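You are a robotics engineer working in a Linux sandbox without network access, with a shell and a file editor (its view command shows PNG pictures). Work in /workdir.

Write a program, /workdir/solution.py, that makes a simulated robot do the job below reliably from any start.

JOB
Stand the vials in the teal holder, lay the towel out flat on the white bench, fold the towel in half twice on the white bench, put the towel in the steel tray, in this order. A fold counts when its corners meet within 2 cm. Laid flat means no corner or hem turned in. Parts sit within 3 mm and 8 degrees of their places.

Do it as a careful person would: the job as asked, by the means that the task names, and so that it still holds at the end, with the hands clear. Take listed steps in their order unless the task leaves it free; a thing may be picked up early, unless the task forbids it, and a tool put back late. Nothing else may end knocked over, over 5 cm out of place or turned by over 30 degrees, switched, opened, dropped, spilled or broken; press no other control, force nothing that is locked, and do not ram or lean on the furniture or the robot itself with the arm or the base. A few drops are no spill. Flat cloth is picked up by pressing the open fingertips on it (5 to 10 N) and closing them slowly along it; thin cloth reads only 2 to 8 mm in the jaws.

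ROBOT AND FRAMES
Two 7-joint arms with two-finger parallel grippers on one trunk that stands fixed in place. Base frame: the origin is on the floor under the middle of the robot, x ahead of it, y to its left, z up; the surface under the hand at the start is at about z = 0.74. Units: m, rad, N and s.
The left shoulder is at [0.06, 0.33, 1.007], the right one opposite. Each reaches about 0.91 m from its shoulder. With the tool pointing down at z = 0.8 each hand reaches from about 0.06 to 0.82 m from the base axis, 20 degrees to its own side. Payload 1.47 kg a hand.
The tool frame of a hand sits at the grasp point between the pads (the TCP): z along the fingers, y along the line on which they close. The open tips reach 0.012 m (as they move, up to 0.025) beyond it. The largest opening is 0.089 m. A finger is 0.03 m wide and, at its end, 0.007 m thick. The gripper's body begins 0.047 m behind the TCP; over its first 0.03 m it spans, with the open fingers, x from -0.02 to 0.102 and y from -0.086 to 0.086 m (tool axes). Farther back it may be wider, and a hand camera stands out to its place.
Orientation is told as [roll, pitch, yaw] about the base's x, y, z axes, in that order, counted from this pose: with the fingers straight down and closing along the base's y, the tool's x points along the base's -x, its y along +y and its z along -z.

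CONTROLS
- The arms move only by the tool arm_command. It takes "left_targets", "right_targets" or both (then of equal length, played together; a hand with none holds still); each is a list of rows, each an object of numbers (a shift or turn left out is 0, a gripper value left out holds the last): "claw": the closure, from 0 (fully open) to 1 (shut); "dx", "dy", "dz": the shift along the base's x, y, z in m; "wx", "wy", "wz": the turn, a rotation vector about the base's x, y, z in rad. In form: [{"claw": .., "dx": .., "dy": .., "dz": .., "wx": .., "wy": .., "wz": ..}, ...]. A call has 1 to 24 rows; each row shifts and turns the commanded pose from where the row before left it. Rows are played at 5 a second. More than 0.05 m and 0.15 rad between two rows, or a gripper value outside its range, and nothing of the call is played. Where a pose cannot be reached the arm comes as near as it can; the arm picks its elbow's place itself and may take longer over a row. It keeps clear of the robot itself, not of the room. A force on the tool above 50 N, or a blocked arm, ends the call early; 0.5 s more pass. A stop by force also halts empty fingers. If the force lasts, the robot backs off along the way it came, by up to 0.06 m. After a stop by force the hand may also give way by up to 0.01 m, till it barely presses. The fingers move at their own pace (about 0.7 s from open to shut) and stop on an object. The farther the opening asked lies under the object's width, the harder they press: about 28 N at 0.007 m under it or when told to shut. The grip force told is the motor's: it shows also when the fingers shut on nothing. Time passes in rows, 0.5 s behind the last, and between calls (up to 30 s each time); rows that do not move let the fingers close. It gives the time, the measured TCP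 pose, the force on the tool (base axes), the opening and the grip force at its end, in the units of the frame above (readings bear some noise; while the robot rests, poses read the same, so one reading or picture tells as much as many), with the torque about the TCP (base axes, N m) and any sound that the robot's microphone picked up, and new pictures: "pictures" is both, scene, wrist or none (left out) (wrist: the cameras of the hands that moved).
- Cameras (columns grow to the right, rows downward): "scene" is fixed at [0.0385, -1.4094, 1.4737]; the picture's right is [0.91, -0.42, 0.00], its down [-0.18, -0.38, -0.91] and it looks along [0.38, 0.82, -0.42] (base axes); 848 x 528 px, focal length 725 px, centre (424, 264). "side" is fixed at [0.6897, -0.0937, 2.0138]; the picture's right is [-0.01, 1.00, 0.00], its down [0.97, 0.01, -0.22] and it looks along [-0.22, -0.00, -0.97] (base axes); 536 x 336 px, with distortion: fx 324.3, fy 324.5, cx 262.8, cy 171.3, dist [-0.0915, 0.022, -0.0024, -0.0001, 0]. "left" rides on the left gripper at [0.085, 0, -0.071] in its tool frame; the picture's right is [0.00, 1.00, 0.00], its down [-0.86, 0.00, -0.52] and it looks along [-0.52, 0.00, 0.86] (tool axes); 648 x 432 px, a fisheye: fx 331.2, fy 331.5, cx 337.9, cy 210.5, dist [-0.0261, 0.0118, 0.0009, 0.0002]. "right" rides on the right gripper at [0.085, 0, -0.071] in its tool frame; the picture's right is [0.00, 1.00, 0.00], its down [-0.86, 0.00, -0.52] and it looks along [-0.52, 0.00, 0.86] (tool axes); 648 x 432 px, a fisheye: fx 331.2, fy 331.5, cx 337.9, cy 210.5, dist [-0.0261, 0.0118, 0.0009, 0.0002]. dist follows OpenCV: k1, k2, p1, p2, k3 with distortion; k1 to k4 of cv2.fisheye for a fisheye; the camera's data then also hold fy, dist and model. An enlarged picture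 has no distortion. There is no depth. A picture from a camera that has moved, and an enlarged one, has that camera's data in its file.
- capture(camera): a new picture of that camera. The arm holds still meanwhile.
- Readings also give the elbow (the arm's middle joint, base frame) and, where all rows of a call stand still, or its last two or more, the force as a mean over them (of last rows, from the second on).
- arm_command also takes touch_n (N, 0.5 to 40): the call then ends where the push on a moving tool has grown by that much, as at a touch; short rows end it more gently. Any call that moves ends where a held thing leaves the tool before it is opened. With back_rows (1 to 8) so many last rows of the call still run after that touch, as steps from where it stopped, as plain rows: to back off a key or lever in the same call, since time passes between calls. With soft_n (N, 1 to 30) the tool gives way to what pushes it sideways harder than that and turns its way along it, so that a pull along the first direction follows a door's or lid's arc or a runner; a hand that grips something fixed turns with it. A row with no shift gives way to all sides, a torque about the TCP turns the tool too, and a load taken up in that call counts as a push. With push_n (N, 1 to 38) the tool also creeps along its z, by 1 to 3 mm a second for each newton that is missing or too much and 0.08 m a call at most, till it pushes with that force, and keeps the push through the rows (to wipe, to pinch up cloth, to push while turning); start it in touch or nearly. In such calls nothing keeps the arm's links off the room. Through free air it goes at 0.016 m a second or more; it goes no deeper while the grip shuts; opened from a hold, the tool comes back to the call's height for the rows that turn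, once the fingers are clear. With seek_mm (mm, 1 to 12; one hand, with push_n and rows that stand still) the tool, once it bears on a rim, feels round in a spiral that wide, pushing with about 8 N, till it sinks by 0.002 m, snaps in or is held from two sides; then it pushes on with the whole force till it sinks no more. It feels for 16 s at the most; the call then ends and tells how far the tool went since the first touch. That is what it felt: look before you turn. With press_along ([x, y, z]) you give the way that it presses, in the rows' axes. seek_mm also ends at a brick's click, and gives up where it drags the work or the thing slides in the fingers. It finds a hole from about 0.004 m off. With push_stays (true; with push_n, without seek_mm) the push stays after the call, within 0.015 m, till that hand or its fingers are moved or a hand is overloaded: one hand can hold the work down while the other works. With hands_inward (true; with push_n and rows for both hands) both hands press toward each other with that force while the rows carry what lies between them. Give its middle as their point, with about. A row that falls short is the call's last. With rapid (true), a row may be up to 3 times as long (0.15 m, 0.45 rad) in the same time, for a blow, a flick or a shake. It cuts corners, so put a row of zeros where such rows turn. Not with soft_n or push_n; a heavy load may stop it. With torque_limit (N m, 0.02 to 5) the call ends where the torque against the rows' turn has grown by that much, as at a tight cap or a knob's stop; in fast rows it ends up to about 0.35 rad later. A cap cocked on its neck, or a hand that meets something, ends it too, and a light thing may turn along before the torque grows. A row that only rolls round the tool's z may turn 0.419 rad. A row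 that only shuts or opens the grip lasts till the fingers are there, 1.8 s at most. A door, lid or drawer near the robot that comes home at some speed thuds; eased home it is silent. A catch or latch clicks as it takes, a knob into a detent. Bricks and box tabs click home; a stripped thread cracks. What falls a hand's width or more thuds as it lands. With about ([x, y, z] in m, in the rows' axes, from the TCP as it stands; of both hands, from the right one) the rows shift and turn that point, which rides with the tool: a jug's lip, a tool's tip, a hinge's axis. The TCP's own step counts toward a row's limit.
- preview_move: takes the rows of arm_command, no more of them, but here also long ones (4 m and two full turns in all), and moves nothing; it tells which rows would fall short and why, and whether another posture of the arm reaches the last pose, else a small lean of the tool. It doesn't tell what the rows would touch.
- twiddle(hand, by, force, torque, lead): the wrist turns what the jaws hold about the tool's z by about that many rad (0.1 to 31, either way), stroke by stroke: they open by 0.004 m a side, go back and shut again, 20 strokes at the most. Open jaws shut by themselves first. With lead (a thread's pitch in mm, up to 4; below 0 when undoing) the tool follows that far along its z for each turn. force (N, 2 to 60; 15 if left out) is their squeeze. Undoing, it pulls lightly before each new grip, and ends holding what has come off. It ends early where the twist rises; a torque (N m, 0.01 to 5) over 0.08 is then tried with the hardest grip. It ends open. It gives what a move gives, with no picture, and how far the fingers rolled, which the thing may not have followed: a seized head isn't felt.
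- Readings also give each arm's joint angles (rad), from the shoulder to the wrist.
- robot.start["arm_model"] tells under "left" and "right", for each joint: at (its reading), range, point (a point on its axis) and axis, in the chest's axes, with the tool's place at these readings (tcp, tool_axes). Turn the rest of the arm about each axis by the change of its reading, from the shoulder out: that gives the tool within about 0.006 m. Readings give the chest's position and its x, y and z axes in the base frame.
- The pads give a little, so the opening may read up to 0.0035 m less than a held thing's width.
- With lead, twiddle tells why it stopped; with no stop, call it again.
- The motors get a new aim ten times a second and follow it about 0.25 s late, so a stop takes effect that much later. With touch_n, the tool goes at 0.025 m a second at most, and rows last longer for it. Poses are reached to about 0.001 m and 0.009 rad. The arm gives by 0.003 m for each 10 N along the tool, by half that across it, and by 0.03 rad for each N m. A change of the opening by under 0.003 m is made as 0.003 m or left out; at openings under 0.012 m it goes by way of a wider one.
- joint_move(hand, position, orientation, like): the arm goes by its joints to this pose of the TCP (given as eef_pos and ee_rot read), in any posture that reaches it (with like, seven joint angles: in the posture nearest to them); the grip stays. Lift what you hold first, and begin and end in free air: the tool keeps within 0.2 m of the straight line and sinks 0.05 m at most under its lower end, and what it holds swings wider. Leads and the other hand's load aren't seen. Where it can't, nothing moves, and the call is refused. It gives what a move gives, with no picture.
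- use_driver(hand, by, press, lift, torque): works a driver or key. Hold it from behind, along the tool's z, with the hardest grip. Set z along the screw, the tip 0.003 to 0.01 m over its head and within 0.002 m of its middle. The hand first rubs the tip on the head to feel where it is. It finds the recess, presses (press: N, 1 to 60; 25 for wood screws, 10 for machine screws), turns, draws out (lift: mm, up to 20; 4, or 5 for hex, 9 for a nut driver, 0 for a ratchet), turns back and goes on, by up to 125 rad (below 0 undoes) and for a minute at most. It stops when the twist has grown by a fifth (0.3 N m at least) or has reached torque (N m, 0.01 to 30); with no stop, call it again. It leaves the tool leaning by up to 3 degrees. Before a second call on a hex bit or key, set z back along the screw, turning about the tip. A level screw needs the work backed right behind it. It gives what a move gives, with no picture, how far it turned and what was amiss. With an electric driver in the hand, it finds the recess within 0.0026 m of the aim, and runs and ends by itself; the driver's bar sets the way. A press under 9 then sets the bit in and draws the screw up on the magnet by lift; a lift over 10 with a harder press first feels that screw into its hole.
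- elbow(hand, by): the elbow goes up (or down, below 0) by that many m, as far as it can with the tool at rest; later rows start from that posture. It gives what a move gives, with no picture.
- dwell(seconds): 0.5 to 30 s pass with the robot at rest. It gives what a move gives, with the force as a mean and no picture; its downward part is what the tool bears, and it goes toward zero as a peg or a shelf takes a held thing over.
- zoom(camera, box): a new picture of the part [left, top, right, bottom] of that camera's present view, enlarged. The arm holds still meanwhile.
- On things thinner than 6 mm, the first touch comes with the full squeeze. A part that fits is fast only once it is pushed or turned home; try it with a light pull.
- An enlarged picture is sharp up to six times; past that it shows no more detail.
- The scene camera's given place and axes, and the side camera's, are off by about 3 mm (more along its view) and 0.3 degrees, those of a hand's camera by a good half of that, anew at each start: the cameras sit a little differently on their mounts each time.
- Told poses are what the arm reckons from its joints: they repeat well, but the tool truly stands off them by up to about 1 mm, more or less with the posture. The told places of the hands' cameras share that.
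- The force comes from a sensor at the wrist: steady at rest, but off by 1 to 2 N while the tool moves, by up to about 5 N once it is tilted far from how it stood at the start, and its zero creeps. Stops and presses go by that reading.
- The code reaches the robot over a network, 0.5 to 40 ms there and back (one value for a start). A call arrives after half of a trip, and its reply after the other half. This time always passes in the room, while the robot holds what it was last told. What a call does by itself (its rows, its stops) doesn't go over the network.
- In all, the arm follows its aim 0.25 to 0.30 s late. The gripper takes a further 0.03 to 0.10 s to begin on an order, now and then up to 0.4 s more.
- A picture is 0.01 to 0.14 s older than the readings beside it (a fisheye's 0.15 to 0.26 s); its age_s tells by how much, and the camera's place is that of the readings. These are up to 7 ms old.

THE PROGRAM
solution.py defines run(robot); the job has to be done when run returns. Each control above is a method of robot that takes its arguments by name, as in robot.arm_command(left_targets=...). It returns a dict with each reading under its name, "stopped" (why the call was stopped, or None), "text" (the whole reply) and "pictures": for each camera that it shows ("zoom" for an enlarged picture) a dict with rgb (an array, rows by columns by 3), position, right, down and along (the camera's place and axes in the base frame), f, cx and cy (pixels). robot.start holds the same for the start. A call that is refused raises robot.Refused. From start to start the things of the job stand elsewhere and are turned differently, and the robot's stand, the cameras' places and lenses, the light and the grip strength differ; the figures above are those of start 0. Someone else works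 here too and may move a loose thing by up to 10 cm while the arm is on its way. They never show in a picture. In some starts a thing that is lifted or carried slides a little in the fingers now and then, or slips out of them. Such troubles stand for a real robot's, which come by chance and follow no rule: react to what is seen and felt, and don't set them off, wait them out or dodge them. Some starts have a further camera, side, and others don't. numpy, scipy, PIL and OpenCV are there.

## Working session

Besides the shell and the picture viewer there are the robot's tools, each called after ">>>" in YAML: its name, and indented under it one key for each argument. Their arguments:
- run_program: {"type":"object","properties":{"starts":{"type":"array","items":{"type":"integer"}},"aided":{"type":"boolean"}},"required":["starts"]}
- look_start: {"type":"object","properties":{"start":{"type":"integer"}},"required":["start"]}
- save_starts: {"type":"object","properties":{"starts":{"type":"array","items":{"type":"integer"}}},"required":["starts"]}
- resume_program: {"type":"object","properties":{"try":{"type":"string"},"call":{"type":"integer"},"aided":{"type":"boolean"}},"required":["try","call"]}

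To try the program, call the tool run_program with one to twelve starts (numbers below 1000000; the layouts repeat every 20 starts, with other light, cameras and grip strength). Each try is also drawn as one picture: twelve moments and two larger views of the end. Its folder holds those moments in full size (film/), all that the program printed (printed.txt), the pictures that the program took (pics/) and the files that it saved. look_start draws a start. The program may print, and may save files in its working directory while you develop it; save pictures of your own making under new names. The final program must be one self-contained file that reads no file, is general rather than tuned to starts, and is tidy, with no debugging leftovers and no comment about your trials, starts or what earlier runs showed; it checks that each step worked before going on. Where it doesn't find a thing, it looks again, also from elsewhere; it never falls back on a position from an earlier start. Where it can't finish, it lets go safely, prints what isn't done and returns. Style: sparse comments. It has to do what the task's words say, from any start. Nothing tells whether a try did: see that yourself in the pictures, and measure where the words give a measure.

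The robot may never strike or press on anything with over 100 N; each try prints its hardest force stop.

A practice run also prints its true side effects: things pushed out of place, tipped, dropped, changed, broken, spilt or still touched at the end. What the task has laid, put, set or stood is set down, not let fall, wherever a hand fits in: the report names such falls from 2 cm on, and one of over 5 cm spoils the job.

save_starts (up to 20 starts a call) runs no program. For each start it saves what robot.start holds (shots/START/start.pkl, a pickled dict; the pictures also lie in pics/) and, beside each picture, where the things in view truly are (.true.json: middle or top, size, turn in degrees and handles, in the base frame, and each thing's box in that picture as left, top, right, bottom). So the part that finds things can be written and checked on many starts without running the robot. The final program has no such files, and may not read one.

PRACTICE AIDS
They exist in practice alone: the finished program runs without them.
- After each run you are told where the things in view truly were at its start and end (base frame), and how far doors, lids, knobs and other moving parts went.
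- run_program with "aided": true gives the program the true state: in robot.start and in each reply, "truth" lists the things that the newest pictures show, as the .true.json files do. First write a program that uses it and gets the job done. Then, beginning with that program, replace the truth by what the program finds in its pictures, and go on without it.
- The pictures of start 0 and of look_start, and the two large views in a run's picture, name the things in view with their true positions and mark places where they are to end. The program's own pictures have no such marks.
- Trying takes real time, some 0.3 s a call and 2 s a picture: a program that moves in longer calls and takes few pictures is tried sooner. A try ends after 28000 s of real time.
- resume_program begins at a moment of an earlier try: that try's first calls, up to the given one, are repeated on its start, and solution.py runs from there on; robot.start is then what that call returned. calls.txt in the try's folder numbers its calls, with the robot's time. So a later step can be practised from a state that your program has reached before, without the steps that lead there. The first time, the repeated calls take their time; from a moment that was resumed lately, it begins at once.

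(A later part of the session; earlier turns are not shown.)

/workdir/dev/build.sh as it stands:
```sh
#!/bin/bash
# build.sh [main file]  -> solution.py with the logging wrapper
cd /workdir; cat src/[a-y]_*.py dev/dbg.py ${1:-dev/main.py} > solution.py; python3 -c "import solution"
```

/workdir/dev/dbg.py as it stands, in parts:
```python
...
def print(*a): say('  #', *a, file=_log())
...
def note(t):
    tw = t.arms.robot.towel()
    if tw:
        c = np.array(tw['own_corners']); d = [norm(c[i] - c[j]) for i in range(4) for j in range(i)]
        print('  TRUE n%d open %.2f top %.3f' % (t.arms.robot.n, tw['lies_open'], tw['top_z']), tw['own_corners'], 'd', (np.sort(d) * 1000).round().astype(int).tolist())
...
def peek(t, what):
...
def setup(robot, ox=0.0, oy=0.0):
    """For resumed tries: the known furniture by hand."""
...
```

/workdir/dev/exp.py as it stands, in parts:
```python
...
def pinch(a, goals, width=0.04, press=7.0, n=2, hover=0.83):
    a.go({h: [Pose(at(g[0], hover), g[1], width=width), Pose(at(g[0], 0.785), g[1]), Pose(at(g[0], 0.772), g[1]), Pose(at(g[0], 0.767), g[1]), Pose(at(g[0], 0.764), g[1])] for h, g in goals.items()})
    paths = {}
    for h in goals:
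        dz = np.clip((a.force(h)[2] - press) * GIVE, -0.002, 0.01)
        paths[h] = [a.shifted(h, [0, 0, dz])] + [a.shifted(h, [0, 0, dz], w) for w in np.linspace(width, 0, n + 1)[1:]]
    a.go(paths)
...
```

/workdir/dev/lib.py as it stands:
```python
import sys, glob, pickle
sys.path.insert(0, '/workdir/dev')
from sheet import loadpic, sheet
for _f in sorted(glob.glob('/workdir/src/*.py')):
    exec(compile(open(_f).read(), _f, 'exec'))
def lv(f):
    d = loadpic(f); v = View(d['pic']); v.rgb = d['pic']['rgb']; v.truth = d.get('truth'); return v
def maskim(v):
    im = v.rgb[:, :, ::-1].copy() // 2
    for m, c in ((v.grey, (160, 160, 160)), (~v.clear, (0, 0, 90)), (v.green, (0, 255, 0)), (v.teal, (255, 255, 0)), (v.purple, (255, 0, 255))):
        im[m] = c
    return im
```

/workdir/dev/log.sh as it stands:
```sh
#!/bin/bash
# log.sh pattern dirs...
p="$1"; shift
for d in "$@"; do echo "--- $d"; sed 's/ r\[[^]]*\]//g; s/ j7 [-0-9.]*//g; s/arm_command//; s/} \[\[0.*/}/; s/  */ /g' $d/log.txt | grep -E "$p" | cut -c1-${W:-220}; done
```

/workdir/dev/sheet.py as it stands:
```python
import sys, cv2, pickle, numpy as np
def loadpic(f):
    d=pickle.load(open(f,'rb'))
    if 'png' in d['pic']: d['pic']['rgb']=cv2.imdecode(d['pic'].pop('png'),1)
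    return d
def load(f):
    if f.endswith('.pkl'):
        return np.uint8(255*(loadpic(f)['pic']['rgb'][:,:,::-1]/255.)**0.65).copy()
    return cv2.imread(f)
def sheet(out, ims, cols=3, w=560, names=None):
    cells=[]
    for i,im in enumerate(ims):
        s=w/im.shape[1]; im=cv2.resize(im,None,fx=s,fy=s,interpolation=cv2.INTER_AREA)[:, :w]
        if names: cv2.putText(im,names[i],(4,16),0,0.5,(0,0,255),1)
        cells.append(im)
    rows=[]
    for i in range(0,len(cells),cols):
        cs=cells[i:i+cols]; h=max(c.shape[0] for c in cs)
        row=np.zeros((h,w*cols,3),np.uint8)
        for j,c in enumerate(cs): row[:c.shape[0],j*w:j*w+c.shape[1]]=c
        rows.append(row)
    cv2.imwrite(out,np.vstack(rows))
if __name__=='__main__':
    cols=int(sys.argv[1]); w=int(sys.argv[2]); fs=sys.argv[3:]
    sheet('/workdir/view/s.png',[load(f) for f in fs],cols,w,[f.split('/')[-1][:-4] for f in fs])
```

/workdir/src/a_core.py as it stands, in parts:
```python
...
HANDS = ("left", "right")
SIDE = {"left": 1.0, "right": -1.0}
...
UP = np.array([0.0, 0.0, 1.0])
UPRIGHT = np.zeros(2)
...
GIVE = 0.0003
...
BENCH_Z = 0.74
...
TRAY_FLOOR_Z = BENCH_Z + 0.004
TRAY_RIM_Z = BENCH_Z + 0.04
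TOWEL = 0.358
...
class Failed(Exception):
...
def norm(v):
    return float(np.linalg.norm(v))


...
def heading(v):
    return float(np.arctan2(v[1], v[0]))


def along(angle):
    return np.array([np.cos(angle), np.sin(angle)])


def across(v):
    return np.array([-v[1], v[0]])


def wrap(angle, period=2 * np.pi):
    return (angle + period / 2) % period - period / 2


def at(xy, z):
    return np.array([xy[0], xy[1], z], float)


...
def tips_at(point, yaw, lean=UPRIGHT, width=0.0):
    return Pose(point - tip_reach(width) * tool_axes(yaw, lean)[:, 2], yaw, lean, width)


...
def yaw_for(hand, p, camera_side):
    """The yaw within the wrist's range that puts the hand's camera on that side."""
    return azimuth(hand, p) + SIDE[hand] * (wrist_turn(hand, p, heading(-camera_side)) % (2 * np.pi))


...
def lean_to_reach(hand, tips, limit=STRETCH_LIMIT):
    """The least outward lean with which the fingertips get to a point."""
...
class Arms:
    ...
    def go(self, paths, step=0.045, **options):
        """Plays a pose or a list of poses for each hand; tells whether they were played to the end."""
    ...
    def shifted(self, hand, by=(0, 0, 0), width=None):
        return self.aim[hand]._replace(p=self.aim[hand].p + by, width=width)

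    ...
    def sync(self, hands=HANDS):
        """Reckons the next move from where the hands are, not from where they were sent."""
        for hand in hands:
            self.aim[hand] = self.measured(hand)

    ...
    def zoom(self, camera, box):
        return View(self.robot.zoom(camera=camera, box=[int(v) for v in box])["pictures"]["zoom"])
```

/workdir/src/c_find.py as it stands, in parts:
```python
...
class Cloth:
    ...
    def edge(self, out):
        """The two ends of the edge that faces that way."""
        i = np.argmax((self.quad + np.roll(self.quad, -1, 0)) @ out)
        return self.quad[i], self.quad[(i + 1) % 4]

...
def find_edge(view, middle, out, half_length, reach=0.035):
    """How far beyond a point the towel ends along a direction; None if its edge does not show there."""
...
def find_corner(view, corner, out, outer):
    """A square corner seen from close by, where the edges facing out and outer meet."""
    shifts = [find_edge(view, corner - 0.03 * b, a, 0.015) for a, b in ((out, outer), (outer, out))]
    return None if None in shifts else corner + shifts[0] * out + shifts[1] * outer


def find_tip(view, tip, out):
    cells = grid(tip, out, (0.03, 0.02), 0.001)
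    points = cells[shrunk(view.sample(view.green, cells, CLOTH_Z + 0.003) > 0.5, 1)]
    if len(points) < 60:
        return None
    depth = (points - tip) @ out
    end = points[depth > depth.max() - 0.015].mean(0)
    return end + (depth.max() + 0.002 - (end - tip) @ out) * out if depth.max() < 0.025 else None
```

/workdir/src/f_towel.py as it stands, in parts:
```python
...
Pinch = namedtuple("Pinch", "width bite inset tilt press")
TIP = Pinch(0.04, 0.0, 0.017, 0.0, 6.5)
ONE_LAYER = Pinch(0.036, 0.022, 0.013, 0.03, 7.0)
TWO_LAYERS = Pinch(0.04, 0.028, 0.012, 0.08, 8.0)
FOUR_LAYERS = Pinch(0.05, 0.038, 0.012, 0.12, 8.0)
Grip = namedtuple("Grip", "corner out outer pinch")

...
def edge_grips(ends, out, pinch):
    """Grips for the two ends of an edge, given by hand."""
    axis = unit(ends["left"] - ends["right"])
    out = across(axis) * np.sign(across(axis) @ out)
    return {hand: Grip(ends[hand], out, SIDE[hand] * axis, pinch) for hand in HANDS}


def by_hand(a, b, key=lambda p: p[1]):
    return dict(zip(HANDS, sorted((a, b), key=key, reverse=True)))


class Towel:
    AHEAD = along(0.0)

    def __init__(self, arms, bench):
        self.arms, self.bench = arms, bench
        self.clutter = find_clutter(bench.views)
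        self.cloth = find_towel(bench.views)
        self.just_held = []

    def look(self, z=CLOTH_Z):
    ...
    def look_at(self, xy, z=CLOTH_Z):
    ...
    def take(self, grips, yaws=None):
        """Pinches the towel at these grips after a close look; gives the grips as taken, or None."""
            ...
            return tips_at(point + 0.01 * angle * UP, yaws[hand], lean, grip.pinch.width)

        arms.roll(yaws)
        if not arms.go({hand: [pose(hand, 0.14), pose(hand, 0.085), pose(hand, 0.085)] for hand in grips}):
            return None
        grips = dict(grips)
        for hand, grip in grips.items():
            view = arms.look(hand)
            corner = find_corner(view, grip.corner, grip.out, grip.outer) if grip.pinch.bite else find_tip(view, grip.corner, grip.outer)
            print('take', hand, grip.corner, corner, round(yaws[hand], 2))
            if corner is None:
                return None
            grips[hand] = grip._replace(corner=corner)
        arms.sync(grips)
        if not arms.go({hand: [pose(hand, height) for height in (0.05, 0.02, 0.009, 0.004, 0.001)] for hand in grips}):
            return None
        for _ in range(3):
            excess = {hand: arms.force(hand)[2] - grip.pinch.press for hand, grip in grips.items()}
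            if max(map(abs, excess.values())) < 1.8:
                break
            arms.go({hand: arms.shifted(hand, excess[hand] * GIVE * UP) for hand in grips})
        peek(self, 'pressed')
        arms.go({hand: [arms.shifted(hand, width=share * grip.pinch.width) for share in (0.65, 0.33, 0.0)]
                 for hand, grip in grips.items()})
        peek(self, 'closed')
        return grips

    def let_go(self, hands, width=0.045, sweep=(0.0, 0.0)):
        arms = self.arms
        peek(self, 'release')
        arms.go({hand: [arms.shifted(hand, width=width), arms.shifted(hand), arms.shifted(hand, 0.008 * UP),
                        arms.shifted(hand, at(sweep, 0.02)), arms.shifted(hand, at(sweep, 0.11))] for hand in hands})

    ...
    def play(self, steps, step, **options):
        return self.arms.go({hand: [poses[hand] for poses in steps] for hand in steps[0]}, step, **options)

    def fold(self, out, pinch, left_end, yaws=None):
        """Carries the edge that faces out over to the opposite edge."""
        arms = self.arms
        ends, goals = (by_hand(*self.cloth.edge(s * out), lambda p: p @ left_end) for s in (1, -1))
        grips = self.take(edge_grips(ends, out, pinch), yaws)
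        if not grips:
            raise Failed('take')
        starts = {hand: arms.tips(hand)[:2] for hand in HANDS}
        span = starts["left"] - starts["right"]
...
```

```bash
cd /workdir; d=$(ls -d runs/* | tail -1); dev/log.sh "t=|#" $d; fs=($d/p*zoom.pkl); o=(); for t in 0 1 2; do for h in 0 1; do for k in 0 1 2 3; do o+=(${fs[$((t*8+k*2+h))]}); done; done; done; python3 dev/sheet.py 8 240 ${o[@]}
```

```text
--- runs/018_start0
1 1s t=90.5 L n2 [0.5,0.1501,1.1406] F[0.1,0.1,0.2] w0.0136 R n2 [0.5,-0.1505,1.14] F[0.2,0.1,0.0] w0.0141 
 # cloth share 0.987 whole 1 ragged 0.003 sides [0.354 0.354 0.359 0.357] missing [0.003 0.002 0.006 0.004] quad [[0.315, -0.155], [0.668, -0.177], [0.691, 0.177], [0.333, 0.201]]
 # TRUE n3 open 1.00 top 0.756 [[0.669, -0.177, 0.741], [0.315, -0.156, 0.741], [0.337, 0.2, 0.741], [0.68, 0.179, 0.756]] d [344, 355, 356, 357, 496, 502]
4 3s t=93.3 L n8 [0.6925,0.1638,0.8442] F[-0.2,-0.2,0.5] w0.0397 R n8 [0.6703,-0.1639,0.8431] F[-0.1,0.1,0.1] w0.0400 
 # Pinch(width=0.036, bite=0.016, inset=0.013, tilt=0.0, press=7) Pinch(width=0.036, bite=0.016, inset=0.013, tilt=0.06, press=7) {'left': array([0.6827, 0.1776]), 'right': array([ 0.6675, -0.176 ])}
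 # TRUE n6 open 1.00 top 0.756 [[0.669, -0.177, 0.741], [0.315, -0.156, 0.741], [0.337, 0.2, 0.741], [0.68, 0.179, 0.756]] d [344, 355, 356, 357, 496, 502]
7 4s t=95.0 L n5 [0.6845,0.1641,0.7658] F[0.1,0.4,2.4] w0.0360 R n5 [0.6715,-0.1628,0.766] F[-0.3,0.1,0.9] w0.0360 
8 3s t=95.8 L n1 [0.6843,0.1642,0.7657] F[0.2,0.2,4.6] w0.0360 R n1 [0.672,-0.1629,0.7657] F[-0.3,0.3,3.7] w0.0360 
9 4s t=96.5 L n1 [0.6848,0.1641,0.7656] F[-1.0,0.6,6.5] w0.0360 R n1 [0.673,-0.1628,0.7651] F[-0.4,0.0,6.1] w0.0365 
12 21s t=102.3 L n1 [0.6845,0.1639,0.7667] F[-1.7,0.3,7.9] w0.0163 R n1 [0.6734,-0.1633,0.7659] F[0.9,0.2,6.1] w0.0163 
 # TRUE n14 open 0.99 top 0.756 [[0.678, -0.177, 0.741], [0.325, -0.158, 0.741], [0.346, 0.197, 0.741], [0.689, 0.178, 0.756]] d [344, 354, 355, 356, 496, 500]
15 5s t=103.6 L n1 [0.6849,0.1638,0.7663] F[-0.4,0.3,7.0] w0.0045 R n1 [0.6734,-0.1637,0.7661] F[1.0,0.2,6.2] w0.0091 
 # TRUE n17 open 0.98 top 0.755 [[0.675, -0.177, 0.742], [0.326, -0.157, 0.741], [0.35, 0.2, 0.741], [0.685, 0.178, 0.753]] d [336, 350, 355, 358, 491, 498]
18 29s t=109.4 L n1 [0.6849,0.1638,0.7663] F[-0.2,0.2,6.8] w0.0045 R n1 [0.674,-0.1646,0.7686] F[0.2,-1.2,9.6] w0.0032 
19 7s t=110.6 L n1 [0.6834,0.164,0.781] F[0.1,-0.1,0.2] w0.0016 R n1 [0.6714,-0.164,0.7809] F[0.1,0.7,-0.5] w0.0016 
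 # TRUE n21 open 0.98 top 0.769 [[0.669, -0.177, 0.755], [0.326, -0.157, 0.741], [0.35, 0.2, 0.741], [0.685, 0.178, 0.769]] d [337, 344, 356, 358, 492, 494]
22 7s t=113.2 L n3 [0.6837,0.1642,0.8112] F[-0.1,0.1,0.2] w0.0397 R n3 [0.6713,-0.1637,0.8102] F[-0.1,0.3,-0.2] w0.0397 
23 2s t=114.8 L n1 [0.6764,0.165,0.8444] F[0.0,-0.2,0.3] w0.0397 R n1 [0.6615,-0.1627,0.8436] F[0.2,0.2,-0.1] w0.0397 
 # Pinch(width=0.036, bite=0.024, inset=0.013, tilt=0.0, press=7) Pinch(width=0.036, bite=0.024, inset=0.013, tilt=-0.03, press=7) {'left': array([0.6947, 0.1791]), 'right': array([ 0.6795, -0.1761])}
 # TRUE n25 open 0.99 top 0.755 [[0.679, -0.176, 0.741], [0.326, -0.157, 0.741], [0.35, 0.2, 0.741], [0.694, 0.177, 0.755]] d [345, 354, 354, 358, 497, 500]
26 3s t=116.5 L n5 [0.6883,0.1659,0.7661] F[0.0,0.0,2.2] w0.0360 R n5 [0.6738,-0.163,0.7668] F[0.0,0.2,3.2] w0.0360 
27 3s t=117.2 L n1 [0.6885,0.1659,0.766] F[-0.8,0.2,4.9] w0.0360 R n1 [0.6746,-0.1627,0.7668] F[-0.6,0.7,5.6] w0.0360 
28 2s t=118.0 L n1 [0.689,0.1655,0.7657] F[-1.0,0.0,6.8] w0.0360 R n1 [0.6746,-0.1627,0.7667] F[-0.8,0.5,6.7] w0.0360 
31 20s t=123.7 L n1 [0.6887,0.1655,0.7665] F[-1.3,-0.1,7.3] w0.0163 R n1 [0.6745,-0.1624,0.7672] F[-1.7,0.8,7.8] w0.0163 
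 # TRUE n33 open 0.99 top 0.756 [[0.686, -0.174, 0.741], [0.336, -0.159, 0.741], [0.357, 0.197, 0.741], [0.692, 0.177, 0.755]] d [336, 350, 351, 357, 490, 496]
34 4s t=124.9 L n1 [0.6893,0.1654,0.7666] F[0.0,-0.1,7.0] w0.0080 R n1 [0.6741,-0.1624,0.7668] F[-1.7,0.6,6.8] w0.0067 
 # TRUE n36 open 0.99 top 0.756 [[0.69, -0.174, 0.741], [0.339, -0.158, 0.741], [0.36, 0.199, 0.741], [0.687, 0.177, 0.75]] d [328, 351, 351, 358, 483, 498]
37 20s t=130.6 L n1 [0.6895,0.1654,0.7666] F[-1.0,0.0,7.4] w0.0080 R n1 [0.6745,-0.1625,0.7661] F[-1.2,0.9,5.5] w0.0000 
38 5s t=131.8 L n1 [0.6881,0.1659,0.7814] F[0.2,-0.1,0.2] w0.0019 R n1 [0.673,-0.1629,0.7817] F[0.1,0.5,-0.2] w0.0000 
 # TRUE n40 open 0.99 top 0.768 [[0.697, -0.174, 0.741], [0.344, -0.161, 0.741], [0.36, 0.196, 0.741], [0.689, 0.176, 0.768]] d [331, 351, 353, 357, 483, 500]
41 6s t=134.4 L n3 [0.6883,0.1662,0.81] F[0.1,0.0,0.3] w0.0400 R n3 [0.6731,-0.1641,0.8113] F[-0.2,0.7,0.1] w0.0400 
42 2s t=135.9 L n1 [0.682,0.1672,0.8435] F[-0.1,0.0,0.2] w0.0400 R n1 [0.6594,-0.1621,0.8429] F[-0.2,0.1,0.1] w0.0400 
 # Pinch(width=0.04, bite=0.032, inset=0.013, tilt=0.0, press=7) Pinch(width=0.024, bite=0.032, inset=0.013, tilt=0.0, press=7) {'left': array([0.7053, 0.1806]), 'right': array([ 0.6975, -0.1753])}
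 # TRUE n44 open 0.99 top 0.755 [[0.698, -0.174, 0.741], [0.344, -0.161, 0.741], [0.36, 0.196, 0.741], [0.705, 0.179, 0.755]] d [346, 353, 354, 357, 496, 501]
45 2s t=137.6 L n5 [0.6938,0.1678,0.7655] F[-0.3,0.0,3.1] w0.0400 R n5 [0.6791,-0.1611,0.767] F[-0.4,0.1,3.9] w0.0240 
46 3s t=138.3 L n1 [0.6939,0.1679,0.7654] F[-0.6,-0.3,5.5] w0.0400 R n1 [0.679,-0.1611,0.767] F[-0.4,0.1,5.6] w0.0240 
47 2s t=139.1 L n1 [0.694,0.1679,0.7653] F[-0.5,-0.3,5.6] w0.0400 R n1 [0.6791,-0.1611,0.767] F[-1.0,-0.1,6.9] w0.0240 
50 4s t=140.4 L n1 [0.6946,0.1676,0.7665] F[-1.8,-0.1,8.6] w0.0144 R n1 [0.6795,-0.1609,0.767] F[-1.2,0.2,6.7] w0.0144 
 # TRUE n52 open 0.98 top 0.757 [[0.693, -0.174, 0.74], [0.35, -0.156, 0.741], [0.372, 0.201, 0.741], [0.69, 0.178, 0.745]] d [319, 343, 352, 358, 477, 494]
53 9s t=142.7 L n1 [0.6954,0.1672,0.7667] F[0.1,-0.3,1.6] w0.0080 R n1 [0.68,-0.1604,0.7667] F[0.0,0.1,1.2] w0.0048 !! stopped in row 1 (left hand): the held thing left the tool; the commanded pose is now the measured on
 # TRUE n55 open 0.96 top 0.765 [[0.696, -0.169, 0.741], [0.353, -0.155, 0.741], [0.375, 0.201, 0.741], [0.695, 0.176, 0.754]] d [321, 343, 345, 357, 476, 490]
56 4s t=143.9 L n1 [0.6952,0.1672,0.7664] F[-0.6,-0.1,2.0] w0.0016 R n1 [0.6798,-0.1604,0.7667] F[0.0,-0.1,0.1] w0.0000 
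57 4s t=144.8 L n1 [0.6951,0.1671,0.7857] F[0.1,-0.2,0.3] w0.0016 R n1 [0.6801,-0.1603,0.7868] F[-0.3,0.2,0.0] w0.0000 
 # TRUE n59 open 0.97 top 0.773 [[0.706, -0.171, 0.741], [0.353, -0.155, 0.741], [0.375, 0.201, 0.741], [0.696, 0.176, 0.773]] d [324, 349, 353, 357, 478, 498]
60 6s t=146.7 L n3 [0.6955,0.1677,0.8174] F[0.6,0.0,1.0] w0.0400 R n3 [0.6803,-0.1605,0.8172] F[-0.1,0.5,0.8] w0.0400 
```

View /workdir/view/s.png

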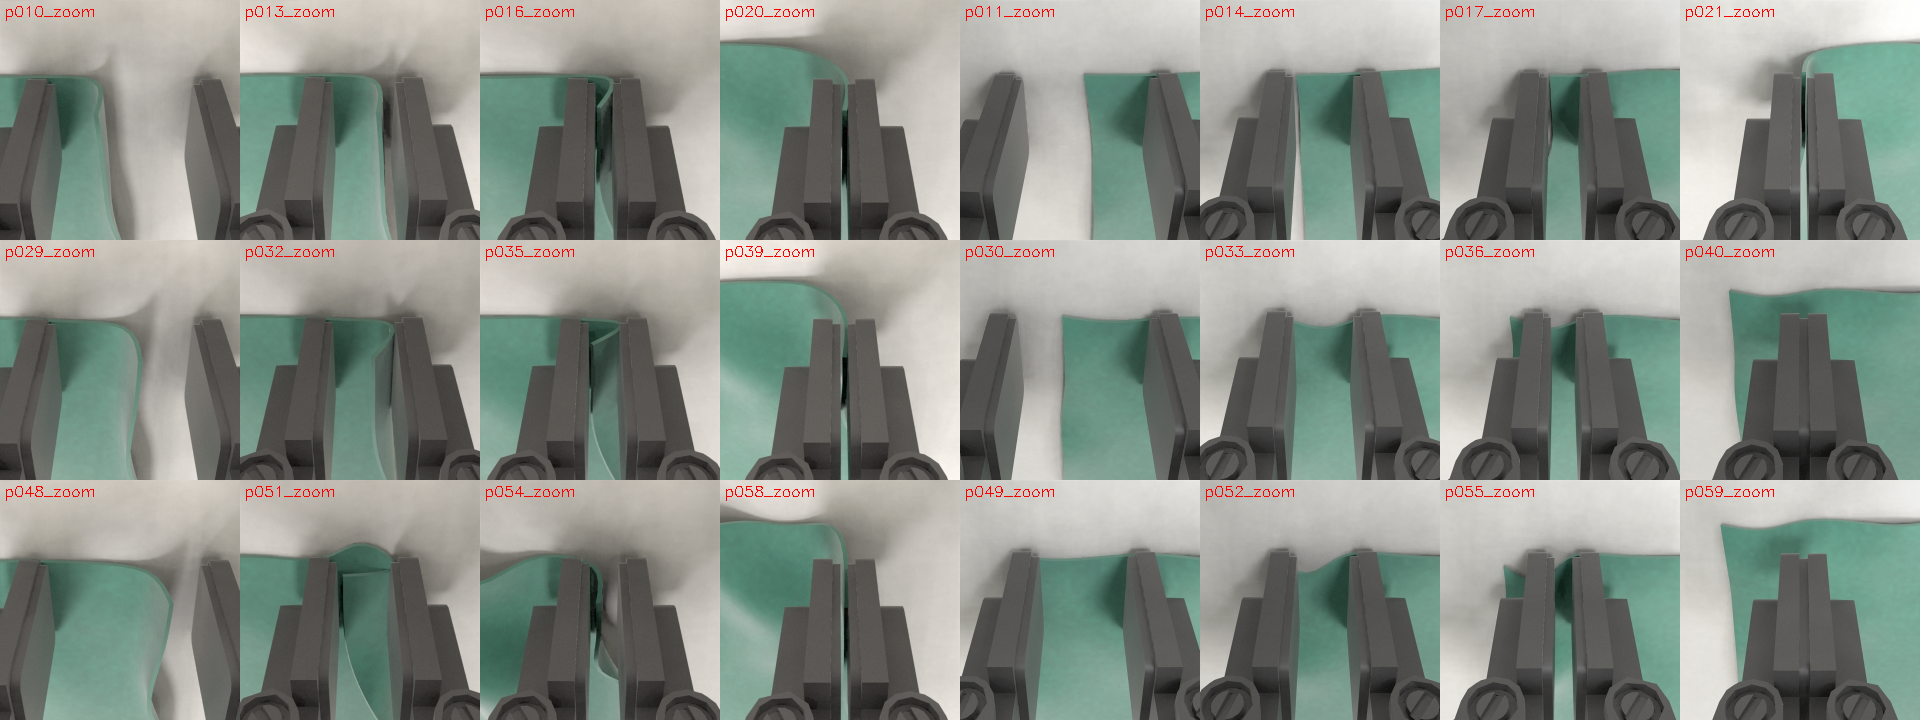

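```bash
cd /workdir
python3 - <<'EOF'
s=open('src/f_towel.py').read()
s=s.replace('''ONE_LAYER = Pinch(0.036, 0.022, 0.013, 0.03, 7.0)
TWO_LAYERS = Pinch(0.04, 0.028, 0.012, 0.08, 8.0)
FOUR_LAYERS = Pinch(0.05, 0.038, 0.012, 0.12, 8.0)
''','''HEM = Pinch(0.03, 0.018, 0.013, 0.06, 7.0)
RIDGE = Pinch(0.04, None, 0.014, 0.0, 7.5)
DOUBLE_RIDGE = Pinch(0.064, None, 0.016, 0.0, 9.0)
PACK = Pinch(0.04, 0.032, 0.016, 0.14, 7.0)
''').replace('ONE_LAYER','HEM')
s=s.replace('''class Towel:
''','''class Hold:
    """Poses for two hands that hold the towel between them, and turn it to lie along an axis."""

    def __init__(self, arms, axis):
        tips = [arms.tips(hand)[:2] for hand in HANDS]
        self.middle, self.apart = np.mean(tips, 0), norm(tips[0] - tips[1])
        self.heading = heading(tips[0] - tips[1])
        self.turn = wrap(heading(axis) - self.heading, np.pi)
        self.yaws = {}
        for hand in HANDS:
            first = arms.aim[hand].yaw
            last = min((yaw_for(hand, arms.tips(hand), s * axis) for s in (1, -1)), key=lambda y: abs(y - first - self.turn))
            self.yaws[hand] = first, last

    def poses(self, xy, z, turned=1.0, apart=None):
        poses = {}
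        for hand, (first, last) in self.yaws.items():
            point = at(xy + SIDE[hand] * (apart or self.apart) / 2 * along(self.heading + turned * self.turn), z)
            poses[hand] = tips_at(point, first + turned * (last - first), lean_to_reach(hand, point))
        return poses

    def trailing(self, tail, way, length, z):
        """Lays a hanging length of cloth out from its tail, along a direction."""
        knots = ((-0.03, length + 0.012), (0.015, length - 0.012), (0.055, length - 0.04), (length - 0.022, 0.035), (length, 0.01))
        return [self.poses(tail + shift * way, z + height) for shift, height in knots]


class Towel:
''')
s=s.replace('''            corner = find_corner(view, grip.corner, grip.out, grip.outer) if grip.pinch.bite else find_tip(view, grip.corner, grip.outer)
''','''            if grip.pinch is TIP:
                corner = find_tip(view, grip.corner, grip.outer)
            elif grip.pinch.bite:
                corner = find_corner(view, grip.corner, grip.out, grip.outer)
            else:
                corner = find_middle(view, grip.corner, grip.outer)
''')
s=s.replace("0.004, 0.001)] for hand in grips}","0.004, -0.0007)] for hand in grips}").replace("excess[hand] * GIVE * UP","excess[hand] * 0.0005 * UP")
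a=s.index("    def fold(self")
s=s[:a]+'''    def lifted(self, grips):
        """Lifts the pinches a little; lays them back unless both hold."""
        arms = self.arms
        arms.sync()
        arms.go({hand: arms.shifted(hand, 0.025 * UP) for hand in HANDS}, step=0.01)
        peek(self, 'lifted')
        if all(map(self.holds, HANDS)):
            return True
        arms.go({hand: arms.shifted(hand, -0.015 * UP) for hand in HANDS})
        self.let_go(HANDS)
        return False

    def fold(self, axis, way, pinch):
        """Lifts the towel by its middle line along an axis, so that the halves hang together, and lays it down."""
        arms, centre = self.arms, self.cloth.quad.mean(0)
        ends = {hand: np.mean(self.cloth.edge(SIDE[hand] * axis), 0) for hand in HANDS}
        grips = self.take(edge_grips(ends, way, pinch))
        if not grips or not self.lifted(grips):
            raise Failed('take')
        hold = Hold(arms, axis)
        length = TOWEL / 2 - pinch.width / 2
        self.play([hold.poses(hold.middle, BENCH_Z + length + 0.025, 0.0)], 0.02)
        peek(self, 'hang')
        self.play(hold.trailing(centre - TOWEL / 4 * way, way, length, BENCH_Z), 0.015)
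        self.let_go(HANDS, 0.02)
        self.look_at(centre)

    def fold_once(self):
        side = 1.0 if self.cloth.box.centre[1] > -0.02 else -1.0
        self.fold(side * self.AHEAD, side * across(self.AHEAD), RIDGE)

    def fold_again(self):
        self.fold(across(self.AHEAD), -self.AHEAD, DOUBLE_RIDGE)

    def stow(self):
        arms, tray = self.arms, self.bench.tray
        grips = self.take(edge_grips(by_hand(*self.cloth.edge(-self.AHEAD)), -self.AHEAD, PACK))
        if not grips or not self.lifted(grips):
            raise Failed('take')
        ahead = along(wrap(heading(tray.axis), np.pi / 2))
        hold = Hold(arms, across(ahead))
        length = TOWEL / 2 - PACK.bite
        top = TRAY_RIM_Z + length + 0.035
        self.play([hold.poses(hold.middle + 0.02 * self.AHEAD, BENCH_Z + 0.09, 0.0), hold.poses(hold.middle + 0.08 * self.AHEAD, top, 0.0),
                   hold.poses((hold.middle + tray.centre) / 2 + 0.04 * self.AHEAD, top, 0.5), hold.poses(tray.centre, top)], 0.025)
        peek(self, 'hang')
        self.play(hold.trailing(tray.centre + (TOWEL / 4 - 0.0) * ahead, -ahead, length, TRAY_FLOOR_Z), 0.015)
        self.let_go(HANDS, 0.025)
        self.look_at(tray.centre, TRAY_FLOOR_Z + 0.004)
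'''
open('src/f_towel.py','w').write(s)
s=open('src/c_find.py').read()
s=s.replace('''def find_tip(''','''def find_middle(view, middle, outer):
    """The middle of a full-length edge, seen from close by."""
    ends = [find_edge(view, middle - 0.02 * outer + TOWEL / 2 * way, way, 0.012) for way in (across(outer), -across(outer))]
    depth = find_edge(view, middle, outer, 0.03)
    print('middle', ends, depth)
    return None if None in ends + [depth] else middle + (ends[0] - ends[1]) / 2 * across(outer) + depth * outer


def find_tip(''')
open('src/c_find.py','w').write(s)
EOF
cat > dev/x2.py <<'EOF'

def run(robot):
    global PEEK
    PEEK = ('hang', 'lifted', 'release', 'closed')
    r, a, b, t = setup(robot)
    t.look()
    c = np.array([0.68, 0.172]); y = a.aim['left'].yaw
    a.go({'left': [tips_at(at(c + [dx, 0], z), y, UPRIGHT, 0.0) for dx, z in ((-0.02, .80), (-0.02, .76), (-0.02, .752), (-0.01, .749), (0.0, .746), (0.004, .742), (0.004, .7395), (0.004, .7395))]})
    a.zoom('left', [188, 105, 488, 305]); note(t)
    t.look()
    try:
        t.fold_once(); t.fold_again(); t.stow()
    except Failed as e: print('FAILED', e)
EOF
dev/build.sh dev/x2.py
```

```text
(no output)
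```

>>> resume_program:
  try: "017_start0"
  call: 50
  aided: true

```text
start 0: the program ran to its end; ended at 195 s after 75 calls; force stops 0; side effects: none; picture: runs/019_start0/film.png
truly, at the start (base frame, m): spore vial middle [0.261, 0.24, 0.774], turned -90.0 degrees; spore vial middle [0.261, 0.195, 0.774], turned -90.0 degrees; spore vial middle [0.261, 0.15, 0.774], turned -90.0 degrees; towel middle [0.473, 0.19, 0.761], its own corners [[0.473, 0.168, 0.741], [0.423, 0.067, 0.75], [0.546, 0.221, 0.741], [0.496, 0.336, 0.741]], 24% lying open; white bench top [0.543, -0.105, 0.74], turned -90.0 degrees; tray top [0.427, -0.415, 0.744], turned -90.0 degrees; steel tray middle [0.409, -0.415, 0.76], turned -90.0 degrees
truly, at the end (base frame, m): spore vial middle [0.261, 0.24, 0.774], turned -90.0 degrees; spore vial middle [0.261, 0.195, 0.774], turned -90.0 degrees; spore vial middle [0.261, 0.15, 0.774], turned -90.0 degrees; towel middle [0.435, -0.412, 0.749], its own corners [[0.52, -0.499, 0.745], [0.505, -0.506, 0.745], [0.531, -0.481, 0.745], [0.533, -0.482, 0.746]], 26% lying open; white bench top [0.543, -0.105, 0.74], turned -90.0 degrees; tray top [0.427, -0.415, 0.744], turned -90.0 degrees; steel tray middle [0.409, -0.415, 0.76], turned -90.0 degrees
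```

```bash
cd /workdir; d=$(ls -d runs/* | tail -1); dev/log.sh '!!|#' $d; rm -f view/s.png; python3 dev/sheet.py 7 274 $(ls $d/p*zoom.pkl | tail -n +2); mv view/s.png view/z.png; SKIP=0 COLS=7 python3 dev/story.py $d; python3 -c "
import cv2,numpy as np
cv2.imwrite('view/s.png',np.vstack([cv2.imread('view/z.png'),cv2.imread('view/s.png')]))"
```

```text
--- runs/019_start0
 # cloth share 0.987 whole 1 ragged 0.004 sides [0.354 0.354 0.359 0.357] missing [0.003 0. 0.007 0.004] quad [[0.314, -0.155], [0.667, -0.177], [0.692, 0.177], [0.333, 0.201]]
 # TRUE n3 open 1.00 top 0.756 [[0.669, -0.177, 0.741], [0.315, -0.156, 0.741], [0.337, 0.2, 0.741], [0.68, 0.179, 0.756]] d [344, 355, 356, 357, 496, 502]
 # TRUE n5 open 1.00 top 0.745 [[0.669, -0.177, 0.741], [0.315, -0.156, 0.741], [0.337, 0.2, 0.741], [0.695, 0.178, 0.741]] d [355, 356, 357, 359, 502, 506]
 # cloth share 0.991 whole 1 ragged 0.003 sides [0.352 0.355 0.363 0.356] missing [0.002 0.001 0.003 0.003] quad [[0.315, -0.155], [0.666, -0.177], [0.696, 0.177], [0.333, 0.201]]
 # TRUE n9 open 1.00 top 0.751 [[0.669, -0.177, 0.741], [0.315, -0.156, 0.741], [0.337, 0.2, 0.741], [0.69, 0.179, 0.75]] d [354, 355, 357, 357, 502, 503]
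 # middle [0.0024999999999999953, -0.004500000000000004] -0.003500000000000003
 # take left [0.6807 0.0001] [0.6774 0.0038] 3.08
 # middle [0.0024999999999999953, -0.0030000000000000027] -0.0010000000000000009
 # take right [0.324 0.0229] [0.3248 0.0201] -3.21
 # peek closed 18 [0.0035, 0.0029]
 # TRUE n18 open 0.91 top 0.756 [[0.673, -0.16, 0.741], [0.316, -0.138, 0.741], [0.337, 0.185, 0.741], [0.691, 0.162, 0.75]] d [323, 324, 355, 358, 480, 482]
 # peek lifted 21 [0.0024, 0.0029]
 # TRUE n21 open 0.90 top 0.776 [[0.674, -0.157, 0.741], [0.318, -0.14, 0.741], [0.334, 0.18, 0.741], [0.686, 0.164, 0.751]] d [320, 321, 353, 356, 477, 479]
 # peek hang 24 [0.0024, 0.0029]
 # TRUE n24 open 0.08 top 0.936 [[0.681, -0.002, 0.758], [0.327, 0.028, 0.757], [0.326, 0.037, 0.757], [0.678, 0.02, 0.758]] d [9, 22, 351, 352, 355, 357]
 # peek release 28 [0.0024, 0.0029]
 # TRUE n28 open 0.50 top 0.761 [[0.684, -0.081, 0.742], [0.327, -0.085, 0.742], [0.325, -0.082, 0.741], [0.684, -0.078, 0.741]] d [3, 4, 357, 357, 359, 359]
 # cloth share 0.498 whole 1 ragged 0.002 sides [0.361 0.177 0.357 0.179] missing [0.003 0.003 0.003 0.002] quad [[0.683, 0.098], [0.322, 0.091], [0.327, -0.086], [0.684, -0.081]]
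 # TRUE n32 open 0.51 top 0.751 [[0.684, -0.081, 0.742], [0.327, -0.085, 0.742], [0.326, -0.082, 0.741], [0.684, -0.078, 0.741]] d [3, 3, 357, 357, 358, 358]
 # middle [0.004499999999999997, 0.008] 0.0
 # take left [0.5025 0.0947] [0.5043 0.0947] 4.73
 # middle [0.0024999999999999953, 0.0005000000000000004] -0.0005000000000000004
 # take right [ 0.5053 -0.0836] [ 0.5063 -0.0831] -4.7
 # peek closed 40 [0.0072, 0.0045]
 # TRUE n40 open 0.43 top 0.771 [[0.656, -0.084, 0.742], [0.362, -0.087, 0.742], [0.361, -0.084, 0.741], [0.658, -0.08, 0.741]] d [3, 5, 294, 295, 296, 297]
 # peek lifted 43 [0.0072, 0.004]
 # TRUE n43 open 0.43 top 0.785 [[0.654, -0.082, 0.743], [0.359, -0.084, 0.742], [0.357, -0.081, 0.741], [0.657, -0.078, 0.741]] d [4, 5, 295, 297, 298, 300]
 # peek hang 45 [0.0072, 0.004]
 # TRUE n45 open 0.07 top 0.934 [[0.527, -0.084, 0.761], [0.498, -0.08, 0.759], [0.504, -0.066, 0.742], [0.504, -0.071, 0.749]] d [9, 15, 23, 29, 29, 35]
 # peek release 49 [0.0072, 0.004]
 # TRUE n49 open 0.23 top 0.775 [[0.591, -0.084, 0.761], [0.583, -0.081, 0.746], [0.582, -0.064, 0.741], [0.596, -0.071, 0.748]] d [17, 17, 17, 18, 19, 30]
 # cloth share 0.246 whole 1 ragged 0.002 sides [0.175 0.18 0.18 0.178] missing [0.01 0.004 0.008 0.006] quad [[0.595, 0.099], [0.42, 0.097], [0.418, -0.083], [0.598, -0.08]]
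 # TRUE n53 open 0.26 top 0.767 [[0.591, -0.082, 0.762], [0.583, -0.079, 0.745], [0.584, -0.063, 0.741], [0.597, -0.07, 0.748]] d [16, 17, 17, 19, 19, 29]
 # take left [0.4195 0.0965] [0.42 0.0975] 4.7
 # take right [ 0.4182 -0.0832] [ 0.4207 -0.0822] -4.72
 # peek closed 61 [0.0045, 0.004]
 # TRUE n61 open 0.23 top 0.769 [[0.578, -0.086, 0.743], [0.573, -0.082, 0.742], [0.593, -0.065, 0.741], [0.591, -0.072, 0.742]] d [6, 7, 19, 21, 26, 26]
 # peek lifted 64 [0.004, 0.0035]
 # TRUE n64 open 0.24 top 0.789 [[0.576, -0.082, 0.743], [0.571, -0.079, 0.742], [0.59, -0.061, 0.741], [0.588, -0.068, 0.742]] d [6, 7, 18, 20, 25, 26]
 # peek hang 67 [0.004, 0.0035]
 # TRUE n67 open 0.06 top 0.984 [[0.432, -0.496, 0.813], [0.426, -0.506, 0.81], [0.417, -0.483, 0.796], [0.424, -0.478, 0.8]] d [9, 12, 24, 26, 28, 30]
 # peek release 71 [0.004, 0.0035]
 # TRUE n71 open 0.23 top 0.777 [[0.517, -0.504, 0.745], [0.5, -0.509, 0.745], [0.528, -0.485, 0.745], [0.53, -0.485, 0.746]] d [2, 18, 22, 23, 37, 38]
 # cloth share 0.256 whole 1 ragged 0.003 sides [0.185 0.188 0.188 0.168] missing [0.004 0.007 0.017 0.003] quad [[0.35, -0.317], [0.346, -0.502], [0.534, -0.505], [0.518, -0.318]]
 # TRUE n75 open 0.26 top 0.772 [[0.52, -0.499, 0.745], [0.505, -0.506, 0.745], [0.531, -0.481, 0.745], [0.533, -0.482, 0.746]] d [2, 17, 21, 21, 36, 37]
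```

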